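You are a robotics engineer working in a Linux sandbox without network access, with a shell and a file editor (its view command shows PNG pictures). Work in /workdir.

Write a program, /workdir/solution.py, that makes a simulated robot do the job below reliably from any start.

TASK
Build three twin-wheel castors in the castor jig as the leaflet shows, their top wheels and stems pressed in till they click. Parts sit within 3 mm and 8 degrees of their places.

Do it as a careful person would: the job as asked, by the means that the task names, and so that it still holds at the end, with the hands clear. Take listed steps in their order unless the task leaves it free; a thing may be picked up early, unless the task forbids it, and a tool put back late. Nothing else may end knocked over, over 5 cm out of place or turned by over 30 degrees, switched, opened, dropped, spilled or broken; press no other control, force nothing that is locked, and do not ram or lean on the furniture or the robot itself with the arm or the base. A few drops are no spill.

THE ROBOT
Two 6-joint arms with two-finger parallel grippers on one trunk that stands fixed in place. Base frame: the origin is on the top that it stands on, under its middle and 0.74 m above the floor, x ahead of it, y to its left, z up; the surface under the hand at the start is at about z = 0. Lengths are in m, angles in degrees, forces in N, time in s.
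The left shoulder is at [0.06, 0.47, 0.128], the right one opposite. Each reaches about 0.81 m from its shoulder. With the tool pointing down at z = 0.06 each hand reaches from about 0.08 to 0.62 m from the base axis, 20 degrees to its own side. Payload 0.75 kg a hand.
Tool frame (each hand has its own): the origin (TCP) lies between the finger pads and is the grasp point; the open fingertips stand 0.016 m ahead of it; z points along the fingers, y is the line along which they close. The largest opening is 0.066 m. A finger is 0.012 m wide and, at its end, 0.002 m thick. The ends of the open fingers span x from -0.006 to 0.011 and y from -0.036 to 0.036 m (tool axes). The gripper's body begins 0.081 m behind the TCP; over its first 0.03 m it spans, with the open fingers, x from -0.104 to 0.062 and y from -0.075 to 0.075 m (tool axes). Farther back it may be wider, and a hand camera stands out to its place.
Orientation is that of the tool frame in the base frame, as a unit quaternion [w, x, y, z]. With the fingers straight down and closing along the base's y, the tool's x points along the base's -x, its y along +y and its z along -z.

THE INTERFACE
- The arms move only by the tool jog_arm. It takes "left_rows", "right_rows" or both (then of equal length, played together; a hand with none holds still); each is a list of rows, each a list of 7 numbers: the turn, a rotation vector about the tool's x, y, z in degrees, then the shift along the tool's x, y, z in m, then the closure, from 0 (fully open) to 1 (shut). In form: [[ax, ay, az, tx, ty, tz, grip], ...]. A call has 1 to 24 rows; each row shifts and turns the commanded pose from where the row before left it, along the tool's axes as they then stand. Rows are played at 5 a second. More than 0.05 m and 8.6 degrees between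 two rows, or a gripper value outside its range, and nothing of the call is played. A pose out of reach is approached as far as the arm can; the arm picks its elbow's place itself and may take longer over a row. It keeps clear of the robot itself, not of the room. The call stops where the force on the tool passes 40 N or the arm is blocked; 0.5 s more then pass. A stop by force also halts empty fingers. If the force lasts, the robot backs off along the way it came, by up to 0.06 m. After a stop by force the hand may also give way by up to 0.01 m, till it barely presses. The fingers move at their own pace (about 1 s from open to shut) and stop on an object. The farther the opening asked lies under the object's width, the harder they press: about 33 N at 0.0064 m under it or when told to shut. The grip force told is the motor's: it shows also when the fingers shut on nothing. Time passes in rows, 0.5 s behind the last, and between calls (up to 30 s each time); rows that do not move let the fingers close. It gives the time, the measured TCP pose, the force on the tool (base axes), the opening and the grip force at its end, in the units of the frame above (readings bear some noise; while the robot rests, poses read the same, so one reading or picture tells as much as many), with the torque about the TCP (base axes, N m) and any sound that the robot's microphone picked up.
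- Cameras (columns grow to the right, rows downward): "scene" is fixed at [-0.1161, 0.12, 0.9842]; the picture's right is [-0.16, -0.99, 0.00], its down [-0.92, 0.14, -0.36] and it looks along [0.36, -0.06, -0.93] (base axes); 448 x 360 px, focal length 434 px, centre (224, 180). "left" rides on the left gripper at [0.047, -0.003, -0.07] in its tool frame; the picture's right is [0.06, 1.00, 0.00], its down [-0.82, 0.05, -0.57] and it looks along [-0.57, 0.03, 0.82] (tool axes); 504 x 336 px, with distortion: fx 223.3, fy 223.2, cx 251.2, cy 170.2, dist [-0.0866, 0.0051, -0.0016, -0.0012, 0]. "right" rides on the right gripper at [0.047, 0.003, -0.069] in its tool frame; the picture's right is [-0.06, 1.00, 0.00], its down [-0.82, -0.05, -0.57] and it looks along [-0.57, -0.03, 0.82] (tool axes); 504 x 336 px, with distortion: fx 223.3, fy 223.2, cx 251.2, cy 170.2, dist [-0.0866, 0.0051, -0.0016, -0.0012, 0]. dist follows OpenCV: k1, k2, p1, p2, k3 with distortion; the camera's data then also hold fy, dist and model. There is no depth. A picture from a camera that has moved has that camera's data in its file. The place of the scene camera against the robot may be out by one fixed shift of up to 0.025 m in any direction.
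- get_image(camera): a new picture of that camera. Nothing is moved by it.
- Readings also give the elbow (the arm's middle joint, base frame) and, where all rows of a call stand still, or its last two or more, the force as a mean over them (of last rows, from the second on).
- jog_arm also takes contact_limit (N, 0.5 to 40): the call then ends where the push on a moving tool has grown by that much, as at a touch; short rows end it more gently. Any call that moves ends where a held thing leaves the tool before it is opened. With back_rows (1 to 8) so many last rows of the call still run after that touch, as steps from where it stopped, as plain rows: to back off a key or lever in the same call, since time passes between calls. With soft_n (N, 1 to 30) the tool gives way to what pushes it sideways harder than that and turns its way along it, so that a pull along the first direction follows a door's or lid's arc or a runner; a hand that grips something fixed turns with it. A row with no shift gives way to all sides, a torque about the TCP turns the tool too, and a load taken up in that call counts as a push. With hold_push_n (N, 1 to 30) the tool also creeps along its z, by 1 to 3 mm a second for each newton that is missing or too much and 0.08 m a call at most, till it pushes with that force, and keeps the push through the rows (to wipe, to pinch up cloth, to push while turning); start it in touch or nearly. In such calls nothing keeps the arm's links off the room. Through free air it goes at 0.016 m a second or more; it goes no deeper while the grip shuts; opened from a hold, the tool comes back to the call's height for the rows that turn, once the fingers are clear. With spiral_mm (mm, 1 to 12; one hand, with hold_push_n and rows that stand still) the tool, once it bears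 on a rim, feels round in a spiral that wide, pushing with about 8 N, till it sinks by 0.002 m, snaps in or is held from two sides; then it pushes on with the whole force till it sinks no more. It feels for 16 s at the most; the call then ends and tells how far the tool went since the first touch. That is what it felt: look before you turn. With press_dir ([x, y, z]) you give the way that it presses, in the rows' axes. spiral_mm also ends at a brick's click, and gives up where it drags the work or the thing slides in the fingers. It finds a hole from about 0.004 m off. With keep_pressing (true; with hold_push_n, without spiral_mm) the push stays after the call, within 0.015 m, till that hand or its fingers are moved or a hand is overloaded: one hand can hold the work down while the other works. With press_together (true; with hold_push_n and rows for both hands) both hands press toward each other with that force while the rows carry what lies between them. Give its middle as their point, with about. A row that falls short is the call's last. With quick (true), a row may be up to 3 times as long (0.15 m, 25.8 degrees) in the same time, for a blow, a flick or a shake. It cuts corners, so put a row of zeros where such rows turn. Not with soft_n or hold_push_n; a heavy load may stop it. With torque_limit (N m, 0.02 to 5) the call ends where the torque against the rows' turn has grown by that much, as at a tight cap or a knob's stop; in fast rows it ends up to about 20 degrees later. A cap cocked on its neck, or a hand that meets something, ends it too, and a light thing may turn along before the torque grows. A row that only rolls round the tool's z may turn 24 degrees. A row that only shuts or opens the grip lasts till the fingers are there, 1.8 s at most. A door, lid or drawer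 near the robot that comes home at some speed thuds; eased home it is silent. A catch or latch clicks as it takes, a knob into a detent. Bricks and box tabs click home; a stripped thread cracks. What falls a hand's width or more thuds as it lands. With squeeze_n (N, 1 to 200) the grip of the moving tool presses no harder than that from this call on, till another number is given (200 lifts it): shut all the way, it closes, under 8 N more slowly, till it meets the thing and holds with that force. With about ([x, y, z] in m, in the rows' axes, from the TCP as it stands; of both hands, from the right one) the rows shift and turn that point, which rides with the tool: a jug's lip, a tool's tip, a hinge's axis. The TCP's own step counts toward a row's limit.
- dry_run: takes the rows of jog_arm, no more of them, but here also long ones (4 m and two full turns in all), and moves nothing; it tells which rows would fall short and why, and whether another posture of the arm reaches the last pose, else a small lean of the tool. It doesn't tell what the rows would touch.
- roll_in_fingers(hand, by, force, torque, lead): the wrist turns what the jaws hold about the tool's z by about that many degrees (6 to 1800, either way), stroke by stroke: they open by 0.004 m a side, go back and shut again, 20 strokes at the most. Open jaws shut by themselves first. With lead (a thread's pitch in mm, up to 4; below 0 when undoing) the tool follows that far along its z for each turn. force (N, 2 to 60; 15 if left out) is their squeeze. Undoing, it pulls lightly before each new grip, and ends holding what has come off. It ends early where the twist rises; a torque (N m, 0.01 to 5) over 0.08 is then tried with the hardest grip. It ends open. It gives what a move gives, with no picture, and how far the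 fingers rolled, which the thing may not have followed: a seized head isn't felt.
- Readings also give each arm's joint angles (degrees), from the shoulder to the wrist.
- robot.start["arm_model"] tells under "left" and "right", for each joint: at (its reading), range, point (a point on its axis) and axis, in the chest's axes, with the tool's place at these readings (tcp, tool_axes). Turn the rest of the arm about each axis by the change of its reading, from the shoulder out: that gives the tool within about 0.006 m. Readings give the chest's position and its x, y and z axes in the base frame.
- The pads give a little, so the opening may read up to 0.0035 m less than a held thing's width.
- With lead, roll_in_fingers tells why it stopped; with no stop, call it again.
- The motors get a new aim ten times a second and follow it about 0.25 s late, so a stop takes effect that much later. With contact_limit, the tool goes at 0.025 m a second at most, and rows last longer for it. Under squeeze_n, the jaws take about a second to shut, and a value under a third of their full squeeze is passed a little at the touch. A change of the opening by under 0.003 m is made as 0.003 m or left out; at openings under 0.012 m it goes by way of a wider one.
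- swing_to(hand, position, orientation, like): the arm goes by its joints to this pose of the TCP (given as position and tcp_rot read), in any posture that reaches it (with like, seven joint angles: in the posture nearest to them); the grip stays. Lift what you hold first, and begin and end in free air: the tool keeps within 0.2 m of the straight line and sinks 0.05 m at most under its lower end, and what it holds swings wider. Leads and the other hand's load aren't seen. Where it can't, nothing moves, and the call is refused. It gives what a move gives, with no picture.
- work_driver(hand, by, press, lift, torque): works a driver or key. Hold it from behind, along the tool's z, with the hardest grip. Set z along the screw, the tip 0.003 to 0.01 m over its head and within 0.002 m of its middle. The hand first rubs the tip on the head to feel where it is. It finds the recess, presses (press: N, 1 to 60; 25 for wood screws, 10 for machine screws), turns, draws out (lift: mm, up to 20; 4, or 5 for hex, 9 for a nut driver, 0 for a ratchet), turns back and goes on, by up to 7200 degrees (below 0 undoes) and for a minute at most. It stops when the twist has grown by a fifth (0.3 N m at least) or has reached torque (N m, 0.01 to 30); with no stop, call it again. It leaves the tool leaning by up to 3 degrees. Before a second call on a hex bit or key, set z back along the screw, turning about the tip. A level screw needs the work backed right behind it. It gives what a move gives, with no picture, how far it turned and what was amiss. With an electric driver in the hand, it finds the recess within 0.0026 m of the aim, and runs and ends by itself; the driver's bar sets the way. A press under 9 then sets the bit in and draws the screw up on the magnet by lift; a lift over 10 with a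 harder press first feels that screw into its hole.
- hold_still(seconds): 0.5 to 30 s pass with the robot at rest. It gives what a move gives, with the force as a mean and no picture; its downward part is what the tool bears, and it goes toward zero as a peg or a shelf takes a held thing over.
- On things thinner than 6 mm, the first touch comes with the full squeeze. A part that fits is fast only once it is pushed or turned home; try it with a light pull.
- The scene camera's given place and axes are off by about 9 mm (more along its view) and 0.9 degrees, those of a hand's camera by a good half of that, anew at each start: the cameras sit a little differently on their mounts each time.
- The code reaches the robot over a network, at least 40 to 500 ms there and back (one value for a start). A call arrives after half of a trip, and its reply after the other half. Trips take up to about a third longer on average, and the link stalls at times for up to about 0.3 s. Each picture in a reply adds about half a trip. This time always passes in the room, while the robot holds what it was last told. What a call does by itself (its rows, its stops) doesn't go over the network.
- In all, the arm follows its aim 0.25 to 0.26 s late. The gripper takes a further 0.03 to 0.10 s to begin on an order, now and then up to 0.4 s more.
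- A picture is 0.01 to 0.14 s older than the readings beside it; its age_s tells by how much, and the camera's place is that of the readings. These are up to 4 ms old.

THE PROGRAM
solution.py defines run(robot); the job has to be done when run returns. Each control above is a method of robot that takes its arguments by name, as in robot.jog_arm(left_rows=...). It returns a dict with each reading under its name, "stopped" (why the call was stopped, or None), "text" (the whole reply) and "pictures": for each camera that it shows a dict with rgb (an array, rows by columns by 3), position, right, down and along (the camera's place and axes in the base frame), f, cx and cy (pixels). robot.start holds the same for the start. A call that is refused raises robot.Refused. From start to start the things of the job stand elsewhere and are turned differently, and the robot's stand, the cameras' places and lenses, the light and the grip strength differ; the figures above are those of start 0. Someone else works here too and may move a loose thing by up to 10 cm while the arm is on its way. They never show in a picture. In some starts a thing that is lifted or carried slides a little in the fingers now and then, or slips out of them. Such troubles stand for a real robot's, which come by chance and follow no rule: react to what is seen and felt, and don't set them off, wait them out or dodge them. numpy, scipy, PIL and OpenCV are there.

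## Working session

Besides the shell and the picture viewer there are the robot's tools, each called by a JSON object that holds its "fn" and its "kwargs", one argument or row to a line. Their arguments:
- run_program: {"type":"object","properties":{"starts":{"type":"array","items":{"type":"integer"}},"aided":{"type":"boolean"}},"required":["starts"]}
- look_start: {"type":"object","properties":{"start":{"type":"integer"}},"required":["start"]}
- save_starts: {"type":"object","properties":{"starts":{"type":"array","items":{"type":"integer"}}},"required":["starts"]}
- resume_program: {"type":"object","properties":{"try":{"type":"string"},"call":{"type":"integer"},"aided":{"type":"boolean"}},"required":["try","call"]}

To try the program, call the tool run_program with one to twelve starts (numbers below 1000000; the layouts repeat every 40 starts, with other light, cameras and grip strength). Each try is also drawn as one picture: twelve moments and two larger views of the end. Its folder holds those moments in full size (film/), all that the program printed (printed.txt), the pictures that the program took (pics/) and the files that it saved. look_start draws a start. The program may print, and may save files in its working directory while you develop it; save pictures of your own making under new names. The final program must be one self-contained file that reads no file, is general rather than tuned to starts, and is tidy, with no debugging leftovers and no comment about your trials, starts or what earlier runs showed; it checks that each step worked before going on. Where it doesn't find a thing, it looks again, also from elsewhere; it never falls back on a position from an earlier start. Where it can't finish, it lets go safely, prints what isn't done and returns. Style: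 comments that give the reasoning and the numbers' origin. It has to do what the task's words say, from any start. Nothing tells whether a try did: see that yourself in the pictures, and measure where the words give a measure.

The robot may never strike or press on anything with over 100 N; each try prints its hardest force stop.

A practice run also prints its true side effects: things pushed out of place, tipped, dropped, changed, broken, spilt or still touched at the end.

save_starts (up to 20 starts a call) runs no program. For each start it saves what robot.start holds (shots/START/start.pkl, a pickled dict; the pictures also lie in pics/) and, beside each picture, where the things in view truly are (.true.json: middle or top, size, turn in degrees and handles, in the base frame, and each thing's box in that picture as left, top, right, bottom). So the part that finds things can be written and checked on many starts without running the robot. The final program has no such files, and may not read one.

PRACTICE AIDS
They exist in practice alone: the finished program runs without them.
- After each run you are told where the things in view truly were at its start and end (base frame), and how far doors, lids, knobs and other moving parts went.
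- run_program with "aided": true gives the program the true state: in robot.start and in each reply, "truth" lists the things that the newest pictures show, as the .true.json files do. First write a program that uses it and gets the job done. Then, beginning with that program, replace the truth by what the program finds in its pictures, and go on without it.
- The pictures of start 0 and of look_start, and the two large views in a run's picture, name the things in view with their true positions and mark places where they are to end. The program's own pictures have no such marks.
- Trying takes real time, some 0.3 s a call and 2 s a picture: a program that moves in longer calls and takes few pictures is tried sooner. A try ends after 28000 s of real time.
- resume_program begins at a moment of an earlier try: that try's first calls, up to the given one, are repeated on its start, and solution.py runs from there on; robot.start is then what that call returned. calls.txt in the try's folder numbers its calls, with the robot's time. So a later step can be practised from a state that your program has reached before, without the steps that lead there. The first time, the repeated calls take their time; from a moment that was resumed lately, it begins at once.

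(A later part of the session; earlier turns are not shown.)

View /workdir/v/a.png

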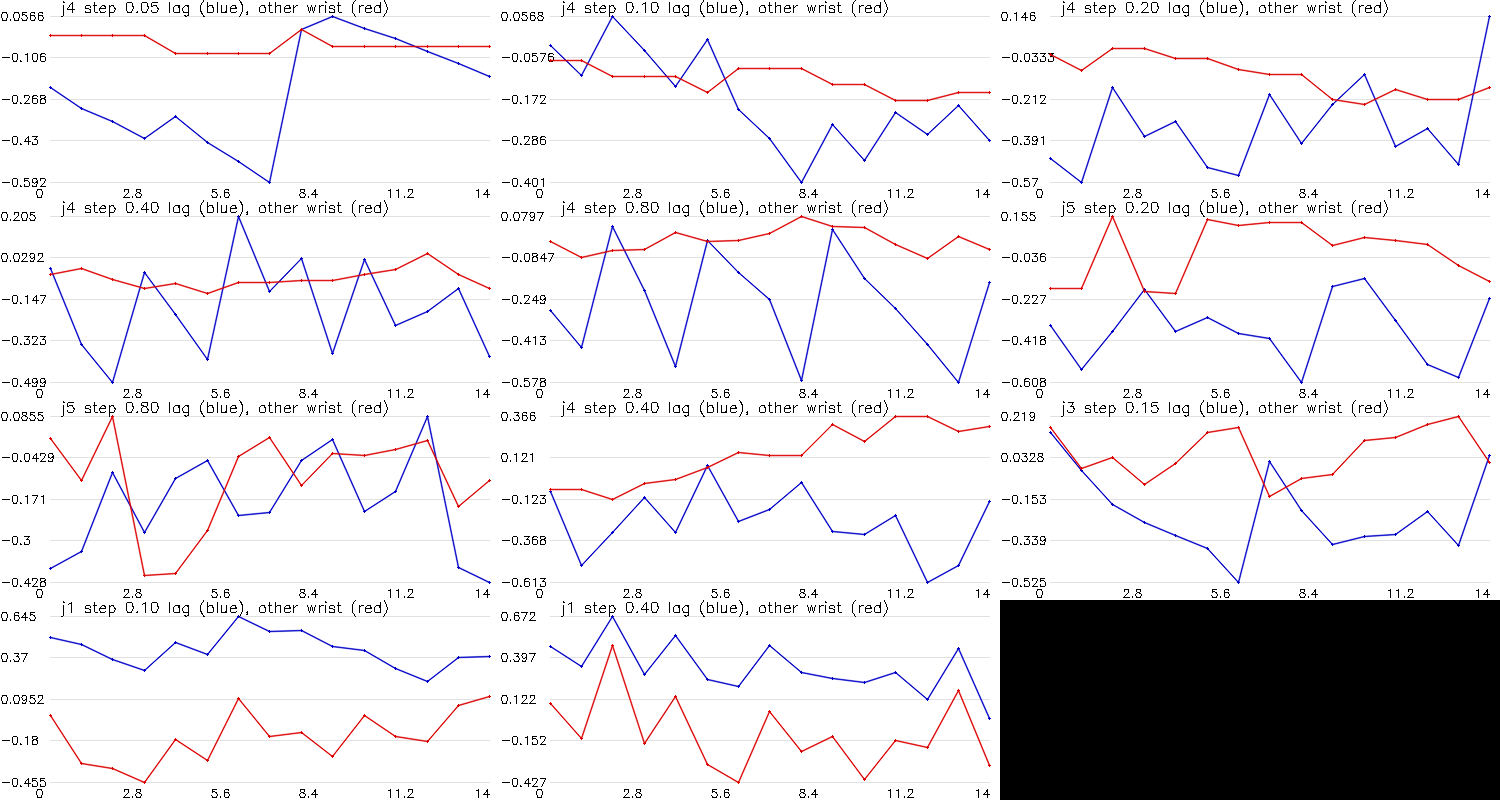

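```bash
cd /workdir && wc -l src/*.py && cat src/a_geometry.py src/b_shapes.py src/c_parts.py
```

```text
   69 src/a_geometry.py
  105 src/b_shapes.py
  130 src/c_parts.py
  154 src/d_view.py
   75 src/e_filter.py
   99 src/f_kinematics.py
  271 src/g_world.py
  120 src/h_arm.py
  116 src/i_planner.py
   83 src/j_job.py
 1222 total
import itertools

import cv2
import numpy as np
from scipy.ndimage import gaussian_filter1d
from scipy.spatial import ConvexHull
from scipy.spatial.transform import Rotation

MM = 0.001
DEG = np.pi / 180
X, Y, Z = np.eye(3)


# ---------------------------------------------------------------------------------------------
# Poses are 4 x 4 matrices. A small change of a pose is (shift, rotation vector) in its own axes.
# ---------------------------------------------------------------------------------------------

def turn(vector):
    return cv2.Rodrigues(np.asarray(vector, float))[0]


def turn_vector(rotation):
    return Rotation.from_matrix(rotation).as_rotvec()


def pose(position=(0, 0, 0), rotation=np.eye(3)):
    matrix = np.eye(4)
    matrix[:3, :3], matrix[:3, 3] = rotation, position
    return matrix


def inverse(frame):
    return pose(-frame[:3, 3] @ frame[:3, :3], frame[:3, :3].T)


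def apply(frame, points):
    return np.asarray(points) @ frame[:3, :3].T + frame[:3, 3]


def shifted(frame, shift):
    """The pose moved along the base's axes."""
    return pose(frame[:3, 3] + shift, frame[:3, :3])


def changed(frame, change):
    return frame @ pose(change[:3], turn(change[3:]))


def change_between(first, second):
    step = inverse(first) @ second
    return np.r_[step[:3, 3], turn_vector(step[:3, :3])]


def unit(vectors):
    return vectors / (np.linalg.norm(vectors, axis=-1, keepdims=True) + 1e-12)


def heading(vector):
    return np.arctan2(vector[1], vector[0])


def wrapped(angle):
    return (angle + np.pi) % (2 * np.pi) - np.pi


def turn_onto(first, second):
    """The shortest rotation that takes one unit vector to another."""
    axis = np.cross(first, second)
    return turn(unit(axis) * np.arctan2(np.linalg.norm(axis), first @ second))


# ---------------------------------------------------------------------------------------------
# Shapes: the edges by which a thing is measured in a picture, and the solids by which it hides.
# ---------------------------------------------------------------------------------------------

BLUE, BRASS, DARK, PALE, EITHER, WOOD = range(6)  # materials; an edge of the kind EITHER is a mere change of brightness


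class Shape:
    """Built from sizes in mm, kept in m.

    Polished steel looks like the table wherever it mirrors the table. Of a `polished` shape only
    the faces count that mirror the room above, which lies along its -x.
    """

    def __init__(self, polished=False):
        self.polished = polished
        # A row of `edges`: point, tangent, the normals of the two faces that meet there,
        # the kind as an outline, the kind as a crease (-1: not used), the length it stands for.
        self.edges = np.zeros((0, 15))
        self.tubes = []
        self.solids = []
        self.corners = []

    def _add(self, points, tangents, face_a, face_b, outline, crease, length):
        columns = np.broadcast_arrays(points * MM, tangents, face_a, face_b, [outline, crease, length * MM])
        self.edges = np.vstack([self.edges, np.hstack(columns)])

    def line(self, start, end, face_a, face_b, count, outline=-1, crease=-1):
        start, end = np.array(start, float), np.array(end, float)
        along = (np.arange(count)[:, None] + .75) / (count + .5)
        self._add(start + along * (end - start), unit(end - start), face_a, face_b, outline, crease,
                  np.linalg.norm(end - start) / count)

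    def circle(self, radius, z, slopes, outline=-1, crease=-1, centre=(0, 0)):
        """`slopes`: where the two faces look, in degrees (0 outward, 90 up, 180 inward)."""
        out = self.spokes(int(12 + 1.5 * radius))
        faces = [out * np.cos(slope * DEG) + Z * np.sin(slope * DEG) for slope in slopes]
        self._add(out * radius + [*centre, z], np.cross(Z, out), *faces, outline, crease, 2 * np.pi * radius / len(out))

    def lathe(self, profile, outline):
        """A convex body turned round the z axis; `profile` holds (radius, z) from the bottom up."""
        sides = list(zip(profile, profile[1:]))
        slopes = [-90] + [np.arctan2(low[0] - high[0], high[1] - low[1]) / DEG for low, high in sides] + [90]
        for (radius, z), *pair in zip(profile, slopes, slopes[1:]):
            self.circle(radius, z, pair, outline)
        for (radius, bottom), (next_radius, top) in sides:
            if radius == next_radius and top - bottom > 5:  # a tube's outline depends on where it is seen from
                self.tubes.append((radius * MM, np.arange(bottom + 1.5, top - 1, 2) * MM, outline))
        self.solid(np.vstack([self.spokes(20) * radius + Z * z for radius, z in profile]))

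    def solid(self, corners):
        corners = np.array(corners, float) * MM
        self.corners.append(corners)
        self.solids.append(np.unique(ConvexHull(corners).equations.round(7), axis=0))

    def prism(self, polygon, bottom, top):
        self.solid([(x, y, z) for x, y in polygon for z in (bottom, top)])

    @staticmethod
    def spokes(count):
        angles = np.arange(count) * 2 * np.pi / count
        return np.stack([np.cos(angles), np.sin(angles), 0 * angles], 1)

    def edges_seen_from(self, eye):
        """Points, tangents, outward directions, kinds (-1: not to be seen) and lengths."""
        points, tangents, face_a, face_b, rest = np.split(self.edges, 5, axis=1)
        sight = unit(eye - points)

        def shows(face):
            facing = (sight * face).sum(1)
            return (facing > 0) & ((2 * facing * face[:, 0] < sight[:, 0]) | (not self.polished))

        sees_a, sees_b = shows(face_a), shows(face_b)
        kinds = np.where(sees_a & sees_b, rest[:, 1], np.where(sees_a | sees_b, rest[:, 0], -1))
        seen, other = np.where(sees_a[:, None], [face_a, face_b], [face_b, face_a])
        outward = other - seen * (seen * other).sum(1, keepdims=True)
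        rows = [np.c_[points, tangents, outward, kinds, rest[:, 2]]]
        for radius, heights, kind in self.tubes:
            middle, half_width = heading(eye), np.arccos(min(1, radius / (np.hypot(*eye[:2]) + 1e-9)))
            if self.polished:
                middle, half_width = np.pi + wrapped(middle - np.pi) / 2, np.pi / 4
            for angle in (middle - half_width, middle + half_width):
                out = np.array([np.cos(angle), np.sin(angle), 0])
                rows.append([[*(out * radius + Z * z), *Z, *out, kind if half_width > .3 else -1, heights[1] - heights[0]]
                             for z in heights])
        rows = np.vstack(rows)
        return rows[:, :3], rows[:, 3:6], rows[:, 6:9], rows[:, 9].astype(int), rows[:, 10]

    def hides(self, eye, points, margin):
        """Which lines of sight pass through a solid that is `margin` larger on all sides."""
        hidden = np.zeros(len(points), bool)
        for faces in self.solids:
            at_eye = faces[:, :3] @ eye + faces[:, 3] - margin
            slope = (points - eye) @ faces[:, :3].T + 1e-12
            crossing = -at_eye / slope
            enters = np.where(slope < 0, crossing, 0).max(1)
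            leaves = np.where(slope > 0, crossing, 1).min(1)
            hidden |= np.maximum(enters, 0) < np.minimum(leaves, 1)
        return hidden

    def distances(self, points):
        """From each point to the nearest solid: below zero inside, and a little short off a corner."""
        return np.min([(points @ faces[:, :3].T + faces[:, 3]).max(1) for faces in self.solids], axis=0)


# ---------------------------------------------------------------------------------------------
# The things of the job. Their sizes (mm) are measured from close pictures of the parts.
# ---------------------------------------------------------------------------------------------

NESTS = np.array([85, 0, -85]) * MM  # along the jig's y, from the robot's left to its right
PLATE_TOP = 11.8 * MM
PIN_TOP = 41.8 * MM                  # above the axle wheel's foot


def outline_of(polygon):
    """Each side of a counter-clockwise polygon as start, end and outward normal."""
    return [(a, b, unit(np.array([b[1] - a[1], a[0] - b[0], 0]))) for a, b in zip(polygon, polygon[1:] + polygon[:1])]


def rectangle(x_range, y_range):
    return [(x_range[i], y_range[j]) for i, j in ((0, 0), (1, 0), (1, 1), (0, 1))]


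def wheel_shape(height, recess, pin=False):
    shape = Shape()
    shape.lathe([(23.5, 0), (24.85, 1.4), (24.85, height - .85), (24, height)], BLUE)
    shape.circle(recess, height, (90, 180), EITHER, EITHER)
    if pin:
        shape.lathe([(3.9, 13), (3.9, 40.6), (2.7, PIN_TOP / MM)], EITHER)
    return shape


def bush_shape():
    shape = Shape()
    shape.lathe([(6.85, .4), (6.85, 15), (5.5, 16.4)], BRASS)
    shape.circle(4.5, 16.4, (90, 180), EITHER, EITHER)
    return shape


def yoke_shape():
    """The origin is under the middle of the bore, and the socket looks along -x."""
    shape, top = Shape(), 15.9
    arc = [(27.8 * np.cos(angle * DEG), 27.8 * np.sin(angle * DEG)) for angle in range(180, 271, 15)]
    polygon = [(-37.7, 27.3), (-37.8, 8.8), (-26.9, 7.25), *arc, (7.1, -26.7), (12.9, -.15), (11.3, 8.1), (1.8, 27.35)]
    sides = outline_of(polygon)
    for start, end, normal in sides:
        count = int(np.hypot(*np.subtract(end, start)) / 2.4)
        shape.line((*start, top), (*end, top), Z, normal, count, DARK)
        shape.line((*start, .5), (*end, .5), -Z, normal, count, DARK)
    for corner in (0, 1, 10, 13):
        shape.line((*polygon[corner], 0), (*polygon[corner], top), sides[corner - 1][2], sides[corner][2], 6, DARK)
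    shape.circle(7.5, top, (90, 180), EITHER, EITHER)
    shape.prism(polygon[2:], 0, top)
    shape.prism(polygon[:3] + polygon[-1:], 0, top)
    return shape


def stem_shape():
    """The origin is the middle, and z points to the plain end, which goes into the socket."""
    shape = Shape(polished=True)
    shape.lathe([(3.5, -20.6), (5.25, -18.85), (5.25, .65)], PALE)
    shape.lathe([(8, .65), (8, 2.7)], EITHER)
    shape.lathe([(4.75, 2.7), (4.75, 18.85), (3, 20.6)], PALE)
    return shape


def jig_shape():
    """The origin is on the table under the middle nest, and the posts stand towards -x."""
    shape, top, plate = Shape(), 11.6, rectangle((-49.8, 39.65), (-139.7, 139.7))
    for start, end, normal in outline_of(plate):
        count = int(np.hypot(*np.subtract(end, start)) / 3.5)
        shape.line((*start, top), (*end, top), Z, normal, count, PALE, PALE)
        shape.line((*start, .7), (*end, .7), -Z, normal, count // 2, EITHER)
    shape.prism(plate, 0, top)
    for y in NESTS / MM:
        shape.circle(29.9, 17.9, (90, 0), EITHER, EITHER, (0, y))
        shape.circle(27.15, 17.9, (90, 180), EITHER, EITHER, (0, y))
        shape.circle(29.9, top, (-90, 0), EITHER, -1, (0, y))
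        shape.circle(25.7, top, (-90, 180), EITHER, -1, (0, y))
        for y_range in ((y + 5.8, y + 7.6), (y + 28.6, y + 32)):
            post = rectangle((-37.8, -31.5), y_range)
            sides = outline_of(post)
            for corner in range(4):
                shape.line((*post[corner], 14), (*post[corner], 31), sides[corner - 1][2], sides[corner][2], 6, EITHER)
            shape.prism(post, top, 36)
    return shape


def leaflet_shape():
    """A card that leans back on a prop. The origin is the middle of its foot, and it faces -x."""
    shape, face = Shape(), unit(np.array([-265, 0, 135]))
    shape.line((0, -210, 0), (0, 210, 0), face, -Z, 50, PALE)
    for y in (-210, 210):
        shape.line((0, y, 0), (45, y, 88), face, unit(np.sign(y) * Y - 9 * face), 15, PALE)
    shape.solid([(x, y, z) for x, z in ((0, 0), (135, 265), (193, 0)) for y in (-210, 210)])
    return shape


def finger_shape(side):
    """A wedge in the tool's axes, as it stands when shut, with the slide that carries it."""
    shape, mirror = Shape(), np.array([1, side, 1])

    def corner(behind_tip, camera_side, outer):
        return mirror * [8.2 + .21 * behind_tip if camera_side else -1.8 - .353 * behind_tip,
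                         2 + .42 * behind_tip if outer else .1 * behind_tip, 16 - behind_tip]

    shape.line(corner(0, 0, 0), corner(46, 0, 0), -side * Y, -X, 30, DARK)
    shape.line(corner(0, 1, 0), corner(0, 0, 0), -side * Y, Z, 6, DARK)
    shape.line(corner(0, 1, 1), corner(26, 1, 1), X, mirror * [0, .8, .6], 20, DARK, DARK)
    shape.solid([corner(*choice) for choice in itertools.product((0, 85), (0, 1), (0, 1))])
    shape.solid([mirror * choice for choice in itertools.product((0, 20), (14, 38), (-27, -60))])
    return shape


class Kind:
    """`rests`: the poses in which it may be met, up to a turn about the vertical."""

    def __init__(self, name, shape, colour, rests=(), symmetric=False):
        self.name, self.shape, self.colour, self.rests, self.symmetric = name, shape, colour, rests, symmetric
        corners = np.vstack(shape.corners)
        self.middle = (corners.min(0) + corners.max(0)) / 2
        self.radius = np.linalg.norm(corners - self.middle, axis=1).max()


IN_RACK = pose(Z * 21.4 * MM, turn(Y * 90 * DEG))
AXLE_WHEEL = Kind("axle wheel", wheel_shape(14.8, 21, pin=True), BLUE, [pose()], True)
SNAP_WHEEL = Kind("top wheel", wheel_shape(14.2, 21.9), BLUE, [pose()], True)
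BUSH = Kind("bush", bush_shape(), BRASS, [pose()], True)
YOKE = Kind("yoke", yoke_shape(), DARK, [pose()])
STEM = Kind("stem", stem_shape(), PALE, [IN_RACK], True)
JIG = Kind("jig", jig_shape(), PALE)
LEAFLET = Kind("leaflet", leaflet_shape(), PALE)
FINGERS = {side: Kind("finger", finger_shape(side), DARK) for side in (-1, 1)}
```

```bash
cd /workdir && cat src/d_view.py src/e_filter.py src/f_kinematics.py
```

```text
# ---------------------------------------------------------------------------------------------
# Pictures
# ---------------------------------------------------------------------------------------------

def widened(mask, pixels):
    """A mask grown by so many pixels, or shrunk if they are negative."""
    disc = cv2.getStructuringElement(cv2.MORPH_ELLIPSE, (2 * abs(pixels) + 1,) * 2)
    return (cv2.dilate if pixels > 0 else cv2.erode)(mask.astype(np.uint8), disc) > 0


def centroid(mask):
    moments = cv2.moments(mask.astype(np.uint8))
    return np.array([moments["m10"], moments["m01"]]) / max(moments["m00"], 1)


class View:
    """A picture with its lens. Points are given in the camera's frame (right, down, along)."""

    def __init__(self, picture):
        self.size = np.array(picture["rgb"].shape[1::-1])
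        self.focal = np.array([picture["f"], picture["fy"]])
        self.centre = np.array([picture["cx"], picture["cy"]])
        self.distortion = np.array(picture["dist"], float)
        self.rgb = self.balanced(np.asarray(picture["rgb"], np.float32))
        red, green, blue = cv2.GaussianBlur(self.rgb, (0, 0), .6).transpose(2, 0, 1)
        self.materials = np.select([blue > 1.4 * red + 10, (blue < .38 * red) & (red > 45),
                                    (blue > .75 * red) & (green < 88), blue > .78 * red, red < 40],
                                   [BLUE, BRASS, DARK, PALE, DARK], WOOD).astype(np.uint8)

    @staticmethod
    def balanced(rgb):
        """Takes out the light's and the camera's cast by bringing the table's wood to one colour."""
        sample = rgb[::3, ::3].reshape(-1, 3)
        red, _, blue = sample.T
        wood = sample[(blue < .75 * red) & (blue > .3 * red) & (red > 60)]
        return rgb * np.float32([160, 126, 93] / np.median(wood, axis=0)) if len(wood) > 100 else rgb

    def pixels(self, points):
        k1, k2, p1, p2, k3 = self.distortion
        flat = points[..., :2] / np.maximum(points[..., 2:], 1e-4)
        x, y = flat[..., 0], flat[..., 1]
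        r2 = np.minimum(x * x + y * y, 4)  # beyond the picture's corners the polynomial means nothing
        radial = 1 + r2 * (k1 + r2 * (k2 + r2 * k3))
        skew = np.stack([2 * p1 * x * y + p2 * (r2 + 2 * x * x), p1 * (r2 + 2 * y * y) + 2 * p2 * x * y], -1)
        return (flat * radial[..., None] + skew * (r2 < 4)[..., None]) * self.focal + self.centre

    def rays(self, pixels):
        rays = np.concatenate([(pixels - self.centre) / self.focal, np.ones_like(pixels[..., :1])], -1)
        for _ in range(12):
            rays[..., :2] += (pixels - self.pixels(rays)) / self.focal
        return rays

    def contains(self, pixels, margin):
        return ((pixels > margin) & (pixels < self.size - 1 - margin)).all(-1)

    def silhouette(self, shape, placed, grow=0):
        """The pixels that a shape covers when it stands at `placed`, widened by `grow` pixels."""
        mask = np.zeros(self.materials.shape, np.uint8)
        for corners in shape.corners:
            corners = apply(placed, corners)
            corners = corners[corners[:, 2] > .003]
            if len(corners) > 2:  # straight edges bend in the picture, so each is drawn in pieces
                hull = corners[cv2.convexHull(np.float32(corners[:, :2] / corners[:, 2:]), returnPoints=False)[:, 0]]
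                pieces = np.linspace(hull, np.roll(hull, -1, axis=0), 8, endpoint=False, axis=1).reshape(-1, 3)
                cv2.fillPoly(mask, [np.int32(self.pixels(pieces).clip(-4000, 4000) * 16)], 1, shift=4)
        return widened(mask, grow)

    def colours(self, pixels):
        pixels = pixels.astype(np.float32)
        return cv2.remap(self.rgb, pixels[..., 0], pixels[..., 1], cv2.INTER_LINEAR, borderMode=cv2.BORDER_REPLICATE)

    def find_edges(self, pixels, normals, kinds, reach):
        """How far along each normal the nearest strong edge of its kind lies (px), and its strength."""
        steps = np.arange(-reach - 2.5, reach + 2.6, .5)
        across = pixels[:, None] + steps[:, None] * normals[:, None]
        along = normals[:, None, ::-1] * [1, -1]
        red, green, blue = sum(self.colours(across + side * along) for side in (-1, 0, 1)).transpose(2, 0, 1) / 3
        # For each material a mix of colours that is near zero on it, lit or shaded, and rises on all that may lie behind it.
        mixes = [red - .5 * blue, blue - .25 * red, .6 * abs(red - .9 * blue) + .4 * green, 1.5 * (red - blue), green]
        slope = gaussian_filter1d(np.choose(kinds[:, None], mixes), 1.3, axis=1, order=1) * 2
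        slope[kinds == EITHER] = abs(slope[kinds == EITHER])
        before, here, after, steps = slope[:, 4:-6], slope[:, 5:-5], slope[:, 6:-4], steps[5:-5]
        score = here * (here >= before) * (here > after) * np.exp(-.7 * (steps / reach) ** 2)
        best = np.arange(len(pixels)), score.argmax(1)
        bend = np.minimum(before[best] - 2 * here[best] + after[best], -1e-6)
        offset = steps[best[1]] + np.clip(.25 * (before[best] - after[best]) / bend, -.5, .5)
        return offset, np.where(score[best] > 0, here[best], 0)


class Fit:
    """Lays a shape's edges on those in a picture, from a guessed pose with a known covariance.

    `blockers` are (shape, pose) of what may hide it. Afterwards `support` is the share of its
    outline that has an edge under it, `length` how much outline could be seen (px), and
    `information` and `pull` are the normal equations for the change of the guess.
    """

    def __init__(self, view, shape, guess, covariance, blockers, start=None):
        self.view, self.shape, self.blockers = view, shape, blockers
        self.placed = guess if start is None else start
        self.change = change_between(guess, self.placed)
        self.support = self.length = self.surprise = 0
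        reach, fine_rounds = None, 0
        while fine_rounds < 3:
            pixels, normals, kinds, slopes, lengths = self.edges(fine=reach is not None and reach < 4)
            if len(pixels) < 6:
                self.support = self.length = 0
                return
            if reach is None:
                reach = np.clip(2.5 * np.sqrt(np.percentile(((slopes @ covariance) * slopes).sum(1), 90)), 2.5, 25)
            offsets, strengths = view.find_edges(pixels, normals, kinds, reach)
            sure = kinds != EITHER
            # Points nearer together than 4 px tell the same; an edge under 7 grey levels a pixel may be grain.
            weights = np.minimum(1, lengths / 4) * strengths ** 2 / (strengths ** 2 + 7 ** 2) * np.where(sure, 1, .3)
            self.weigh(slopes, offsets, weights / (1 + (offsets * 3.5 / reach) ** 2), sure)
            solved = np.linalg.solve(np.eye(6) + self.information @ covariance, self.pull)
            self.change = covariance @ solved
            self.placed, self.surprise = changed(guess, self.change), self.change @ solved
            self.length = lengths[sure].sum()
            self.support = lengths[sure & (abs(offsets) < 1 + .25 * MM * np.linalg.norm(slopes[:, :3], axis=1)) & (strengths > 3)].sum() / (self.length + 1e-9)
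            reach = max(2, .6 * reach)
            fine_rounds += reach == 2

    def edges(self, fine):
        """The edge points in sight: pixel, outward normal, kind, motion along the normal with the pose, length."""
        rotation = self.placed[:3, :3]
        points, tangents, outward, kinds, lengths = self.shape.edges_seen_from(inverse(self.placed)[:3, 3])
        seen = apply(self.placed, points)
        keep = np.flatnonzero((kinds >= 0) & (fine | (kinds != EITHER)) & (seen[:, 2] > .01)
                              & self.view.contains(self.view.pixels(seen), 4))
        for shape, placed, margin in [(self.shape, self.placed, -.2 * MM)] + [(*b, 1.2 * MM) for b in self.blockers]:
            back = inverse(placed)
            keep = keep[~shape.hides(back[:3, 3], apply(back, seen[keep]), margin)]
        pixels = self.view.pixels(seen[keep])
        motion = np.stack([(self.view.pixels(seen[keep] + 1e-6 * axis) - pixels) / 1e-6 for axis in rotation.T], -1)
        along, out = (np.einsum("nij,nj->ni", motion, vectors[keep]) for vectors in (tangents, outward))
        normals = unit(along[:, ::-1] * [1, -1])
        normals *= np.sign((normals * out).sum(1))[:, None]
        slopes = np.einsum("ni,nij->nj", normals, motion)
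        return (pixels, normals, kinds[keep], np.c_[slopes, np.cross(points[keep], slopes)],
                np.linalg.norm(along, axis=1) * lengths[keep])

    def weigh(self, slopes, offsets, weights, sure):
        """Neighbouring points err alike, so all count as 30 at the most. Blur and an error of size move
        the whole outline in or out; that is a seventh unknown, which is eliminated here."""
        scale = np.linalg.norm(slopes[:, :3], axis=1)  # px per m
        weights = weights / (1 + weights.sum() / 30) / (.3 ** 2 + (.1 * MM * scale) ** 2)
        rows = np.c_[slopes, offsets + slopes @ self.change, sure]
        normal = rows.T @ (rows * weights[:, None])
        normal[7, 7] += 1 / (.25 ** 2 + (.08 * MM * scale.mean()) ** 2)
        normal -= np.outer(normal[7], normal[7]) / normal[7, 7]
        self.information, self.pull = normal[:6, :6], normal[:6, 6]


# ---------------------------------------------------------------------------------------------
# One Kalman filter holds all that is unknown: the errors of both arms and the poses of the things.
# ---------------------------------------------------------------------------------------------

def spread(shift_mm, turn_degrees):
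    """The six standard deviations of a pose."""
    return np.r_[np.broadcast_to(shift_mm, 3) * MM, np.broadcast_to(turn_degrees, 3) * DEG]


def covariance_of(deviations, axes=np.eye(3)):
    """The covariance of a pose whose deviations are given along other axes (the columns of `axes`)."""
    factor = np.kron(np.eye(2), axes) * deviations
    return factor @ factor.T


class Unknown:
    """A vector or a pose, with its rows in the filter's covariance."""

    def __init__(self, value, rows):
        self.value, self.rows = value, rows
        self.block = np.ix_(rows, rows)

    def moved(self, change):
        return changed(self.value, change) if self.value.ndim == 2 else self.value + change


class Filter:
    def __init__(self):
        self.unknowns = []
        self.covariance = np.zeros((0, 0))

    def add(self, value, covariance):
        unknown = Unknown(np.array(value, float), len(self.covariance) + np.arange(len(covariance)))
        self.unknowns.append(unknown)
        self.covariance = np.pad(self.covariance, (0, len(covariance)))
        self.loosen(unknown, covariance)
        return unknown

    def loosen(self, unknown, covariance):
        self.covariance[unknown.block] += covariance

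    def fade(self, unknown, kept, covariance):
        """Forgets all but a share of an unknown whose mean is zero and whose covariance is given."""
        unknown.value = unknown.value * kept
        self.covariance[unknown.rows] *= kept
        self.covariance[:, unknown.rows] *= kept
        self.loosen(unknown, covariance * (1 - kept ** 2))

    def linearised(self, function, unknowns):
        """A pose that depends on some unknowns, and its Jacobian."""
        value, jacobian = function(), np.zeros((6, len(self.covariance)))
        for unknown in unknowns:
            kept = unknown.value
            for row, step in zip(unknown.rows, np.eye(len(unknown.rows)) * 1e-6):
                unknown.value = unknown.moved(step)
                jacobian[:, row] = change_between(value, function()) / 1e-6
                unknown.value = kept
        return value, jacobian

    def redefine(self, unknown, function, unknowns):
        unknown.value, jacobian = self.linearised(function, unknowns)
        self.covariance[unknown.rows] = jacobian @ self.covariance
        self.covariance[:, unknown.rows] = self.covariance @ jacobian.T

    def update(self, jacobian, information, pull):
        cross = self.covariance @ jacobian.T
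        gain = cross @ np.linalg.inv(np.eye(6) + information @ jacobian @ cross)
        change = gain @ pull
        for unknown in self.unknowns:
            unknown.value = unknown.moved(change[unknown.rows])
        left = self.covariance - gain @ information @ cross.T
        # A twentieth of each correction stays in doubt, for what the linearisation has missed.
        self.covariance = (left + left.T) / 2 + np.diag((change / 20) ** 2)


# ---------------------------------------------------------------------------------------------
# An arm: waist, shoulder, elbow, forearm roll, wrist pitch and wrist roll, all zero when it is
# stretched along x. The sizes and ranges are those of robot.start["arm_model"].
# ---------------------------------------------------------------------------------------------

LINKS = np.array([.3059, .3, .1997])
JOINT_RANGE = np.array([[-150, -170, 20, -70, 22, -160], [150, -13, 150, 70, 120, 160]]) * DEG  # with a margin
DOWN = np.diag([-1., 1, -1])
TIPS = np.array([3.2, 0, 16]) * MM  # midway between the fingertips, in the tool's axes
FULL_OPENING = .066


def chain(joints, links=LINKS):
    """The elbow's and the wrist's place and the tool's pose, from the shoulder."""
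    upper = turn(Z * joints[0]) @ turn(Y * joints[1])
    fore = upper @ turn(Y * joints[2])
    tool = fore @ turn(X * joints[3]) @ turn(Y * (joints[4] + np.pi / 2)) @ turn(Z * joints[5])
    elbow = links[0] * upper[:, 0]
    wrist = elbow + links[1] * fore[:, 0]
    return elbow, wrist, pose(wrist + links[2] * tool[:, 2], tool)


def solve_chain(tool, links=LINKS):
    """The joints, elbow up, for a pose given from the shoulder; NaN where it is out of reach."""
    wrist = tool[:3, 3] - links[2] * tool[:3, 2]
    span = np.linalg.norm(wrist)
    bend = (span ** 2 - links[0] ** 2 - links[1] ** 2) / (2 * links[0] * links[1])
    if abs(bend) > 1:
        return np.full(6, np.nan)
    waist, elbow = heading(wrist), np.arccos(bend)
    shoulder = -np.arcsin(wrist[2] / span) - np.arctan2(links[1] * np.sin(elbow), links[0] + links[1] * bend)
    hand = (turn(Z * waist) @ turn(Y * (shoulder + elbow))).T @ tool[:3, :3]
    return np.array([waist, shoulder, elbow, np.arctan2(hand[1, 2], -hand[2, 2]),
                     np.arccos(np.clip(hand[0, 2], -1, 1)), np.arctan2(hand[0, 1], -hand[0, 0])])


def weight_levers(joints):
    """How hard the arm's own weight turns each joint, about 1 where the limb behind it is level."""
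    fore = joints[1] + joints[2]
    hand_out = np.cos(fore) * np.cos(joints[4]) - np.sin(fore) * np.cos(joints[3]) * np.sin(joints[4])
    hand_aside = np.sin(joints[3]) * np.sin(joints[4])
    return np.array([0, np.cos(joints[1]) + .5 * np.cos(fore) + .15 * hand_out, np.cos(fore) + .3 * hand_out,
                     -hand_aside * np.cos(fore), hand_out, 0])


class ArmModel:
    """Where an arm's fingers and camera truly are, given what its motors read."""

    WOBBLE = covariance_of(spread(.4, .12))  # what the errors below leave unexplained; it changes with the posture

    def __init__(self, side, belief):
        self.side, self.belief = side, belief
        self.sign = 1 if side == "left" else -1
        self.shoulder = np.array([.06, .47 * self.sign, .128])
        self.joints, self.opening, self.finger_looks, self.calibrated = np.zeros(6), FULL_OPENING, 0, False
        self.offsets = belief.add(np.zeros(6), np.diag(np.array([1, 1, 1, 3, 3, 3]) * DEG) ** 2)
        self.sag = belief.add(np.zeros(6), np.eye(6) * (.5 * DEG) ** 2)
        self.links = belief.add(LINKS, np.eye(3) * (.7 * MM) ** 2)
        self.base = belief.add(pose(self.shoulder), covariance_of(spread(3, .2)))
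        self.hand = belief.add(pose(), covariance_of(spread(.6, .4)))
        self.wobble = belief.add(np.zeros(6), self.WOBBLE)
        axes = turn(-Z * 3.44 * DEG * self.sign) @ turn(-Y * 35.1 * DEG) @ turn(Z * 90 * DEG)  # as the task gives them
        self.mount = belief.add(pose([.047, -.003 * self.sign, -.07], axes), covariance_of(spread([4, 4, 8], .7)))
        self.unknowns = [self.offsets, self.sag, self.links, self.base, self.hand, self.wobble, self.mount]

    def read(self, reply):
        w, *vector = reply[self.side + "_tcp_rot"]
        self.reading = pose(reply[self.side + "_position"], Rotation.from_quat([*vector, w]).as_matrix())
        self.opening = reply[self.side + "_grip_width"]
        joints = solve_chain(shifted(self.reading, -self.shoulder))
        if np.isfinite(joints).all():
            self.belief.fade(self.wobble, np.exp(-np.linalg.norm(joints - self.joints)), self.WOBBLE)
            self.joints = joints

    def tool(self, joints=None):
        joints = self.joints if joints is None else joints
        true_joints = joints + self.offsets.value + self.sag.value * weight_levers(joints)
        return changed(self.base.value @ chain(true_joints, self.links.value)[2] @ self.hand.value, self.wobble.value)

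    def camera(self):
        return self.tool() @ self.mount.value

    def joints_for(self, tool):
        """What the motors read when the tool truly has this pose; NaN where it is out of reach."""
        flange = inverse(self.base.value) @ tool @ inverse(changed(self.hand.value, self.wobble.value))
        joints = unbent = solve_chain(flange, self.links.value) - self.offsets.value
        for _ in range(2):
            joints = unbent - self.sag.value * weight_levers(joints)
        return joints

    def reaches(self, tool):
        joints = self.joints_for(tool)
        return bool((joints > JOINT_RANGE[0]).all() and (joints < JOINT_RANGE[1]).all())

    def finger(self, side):
        """A finger's pose in the camera's frame."""
        return inverse(self.mount.value) @ pose(Y * side * self.opening / 2)
```

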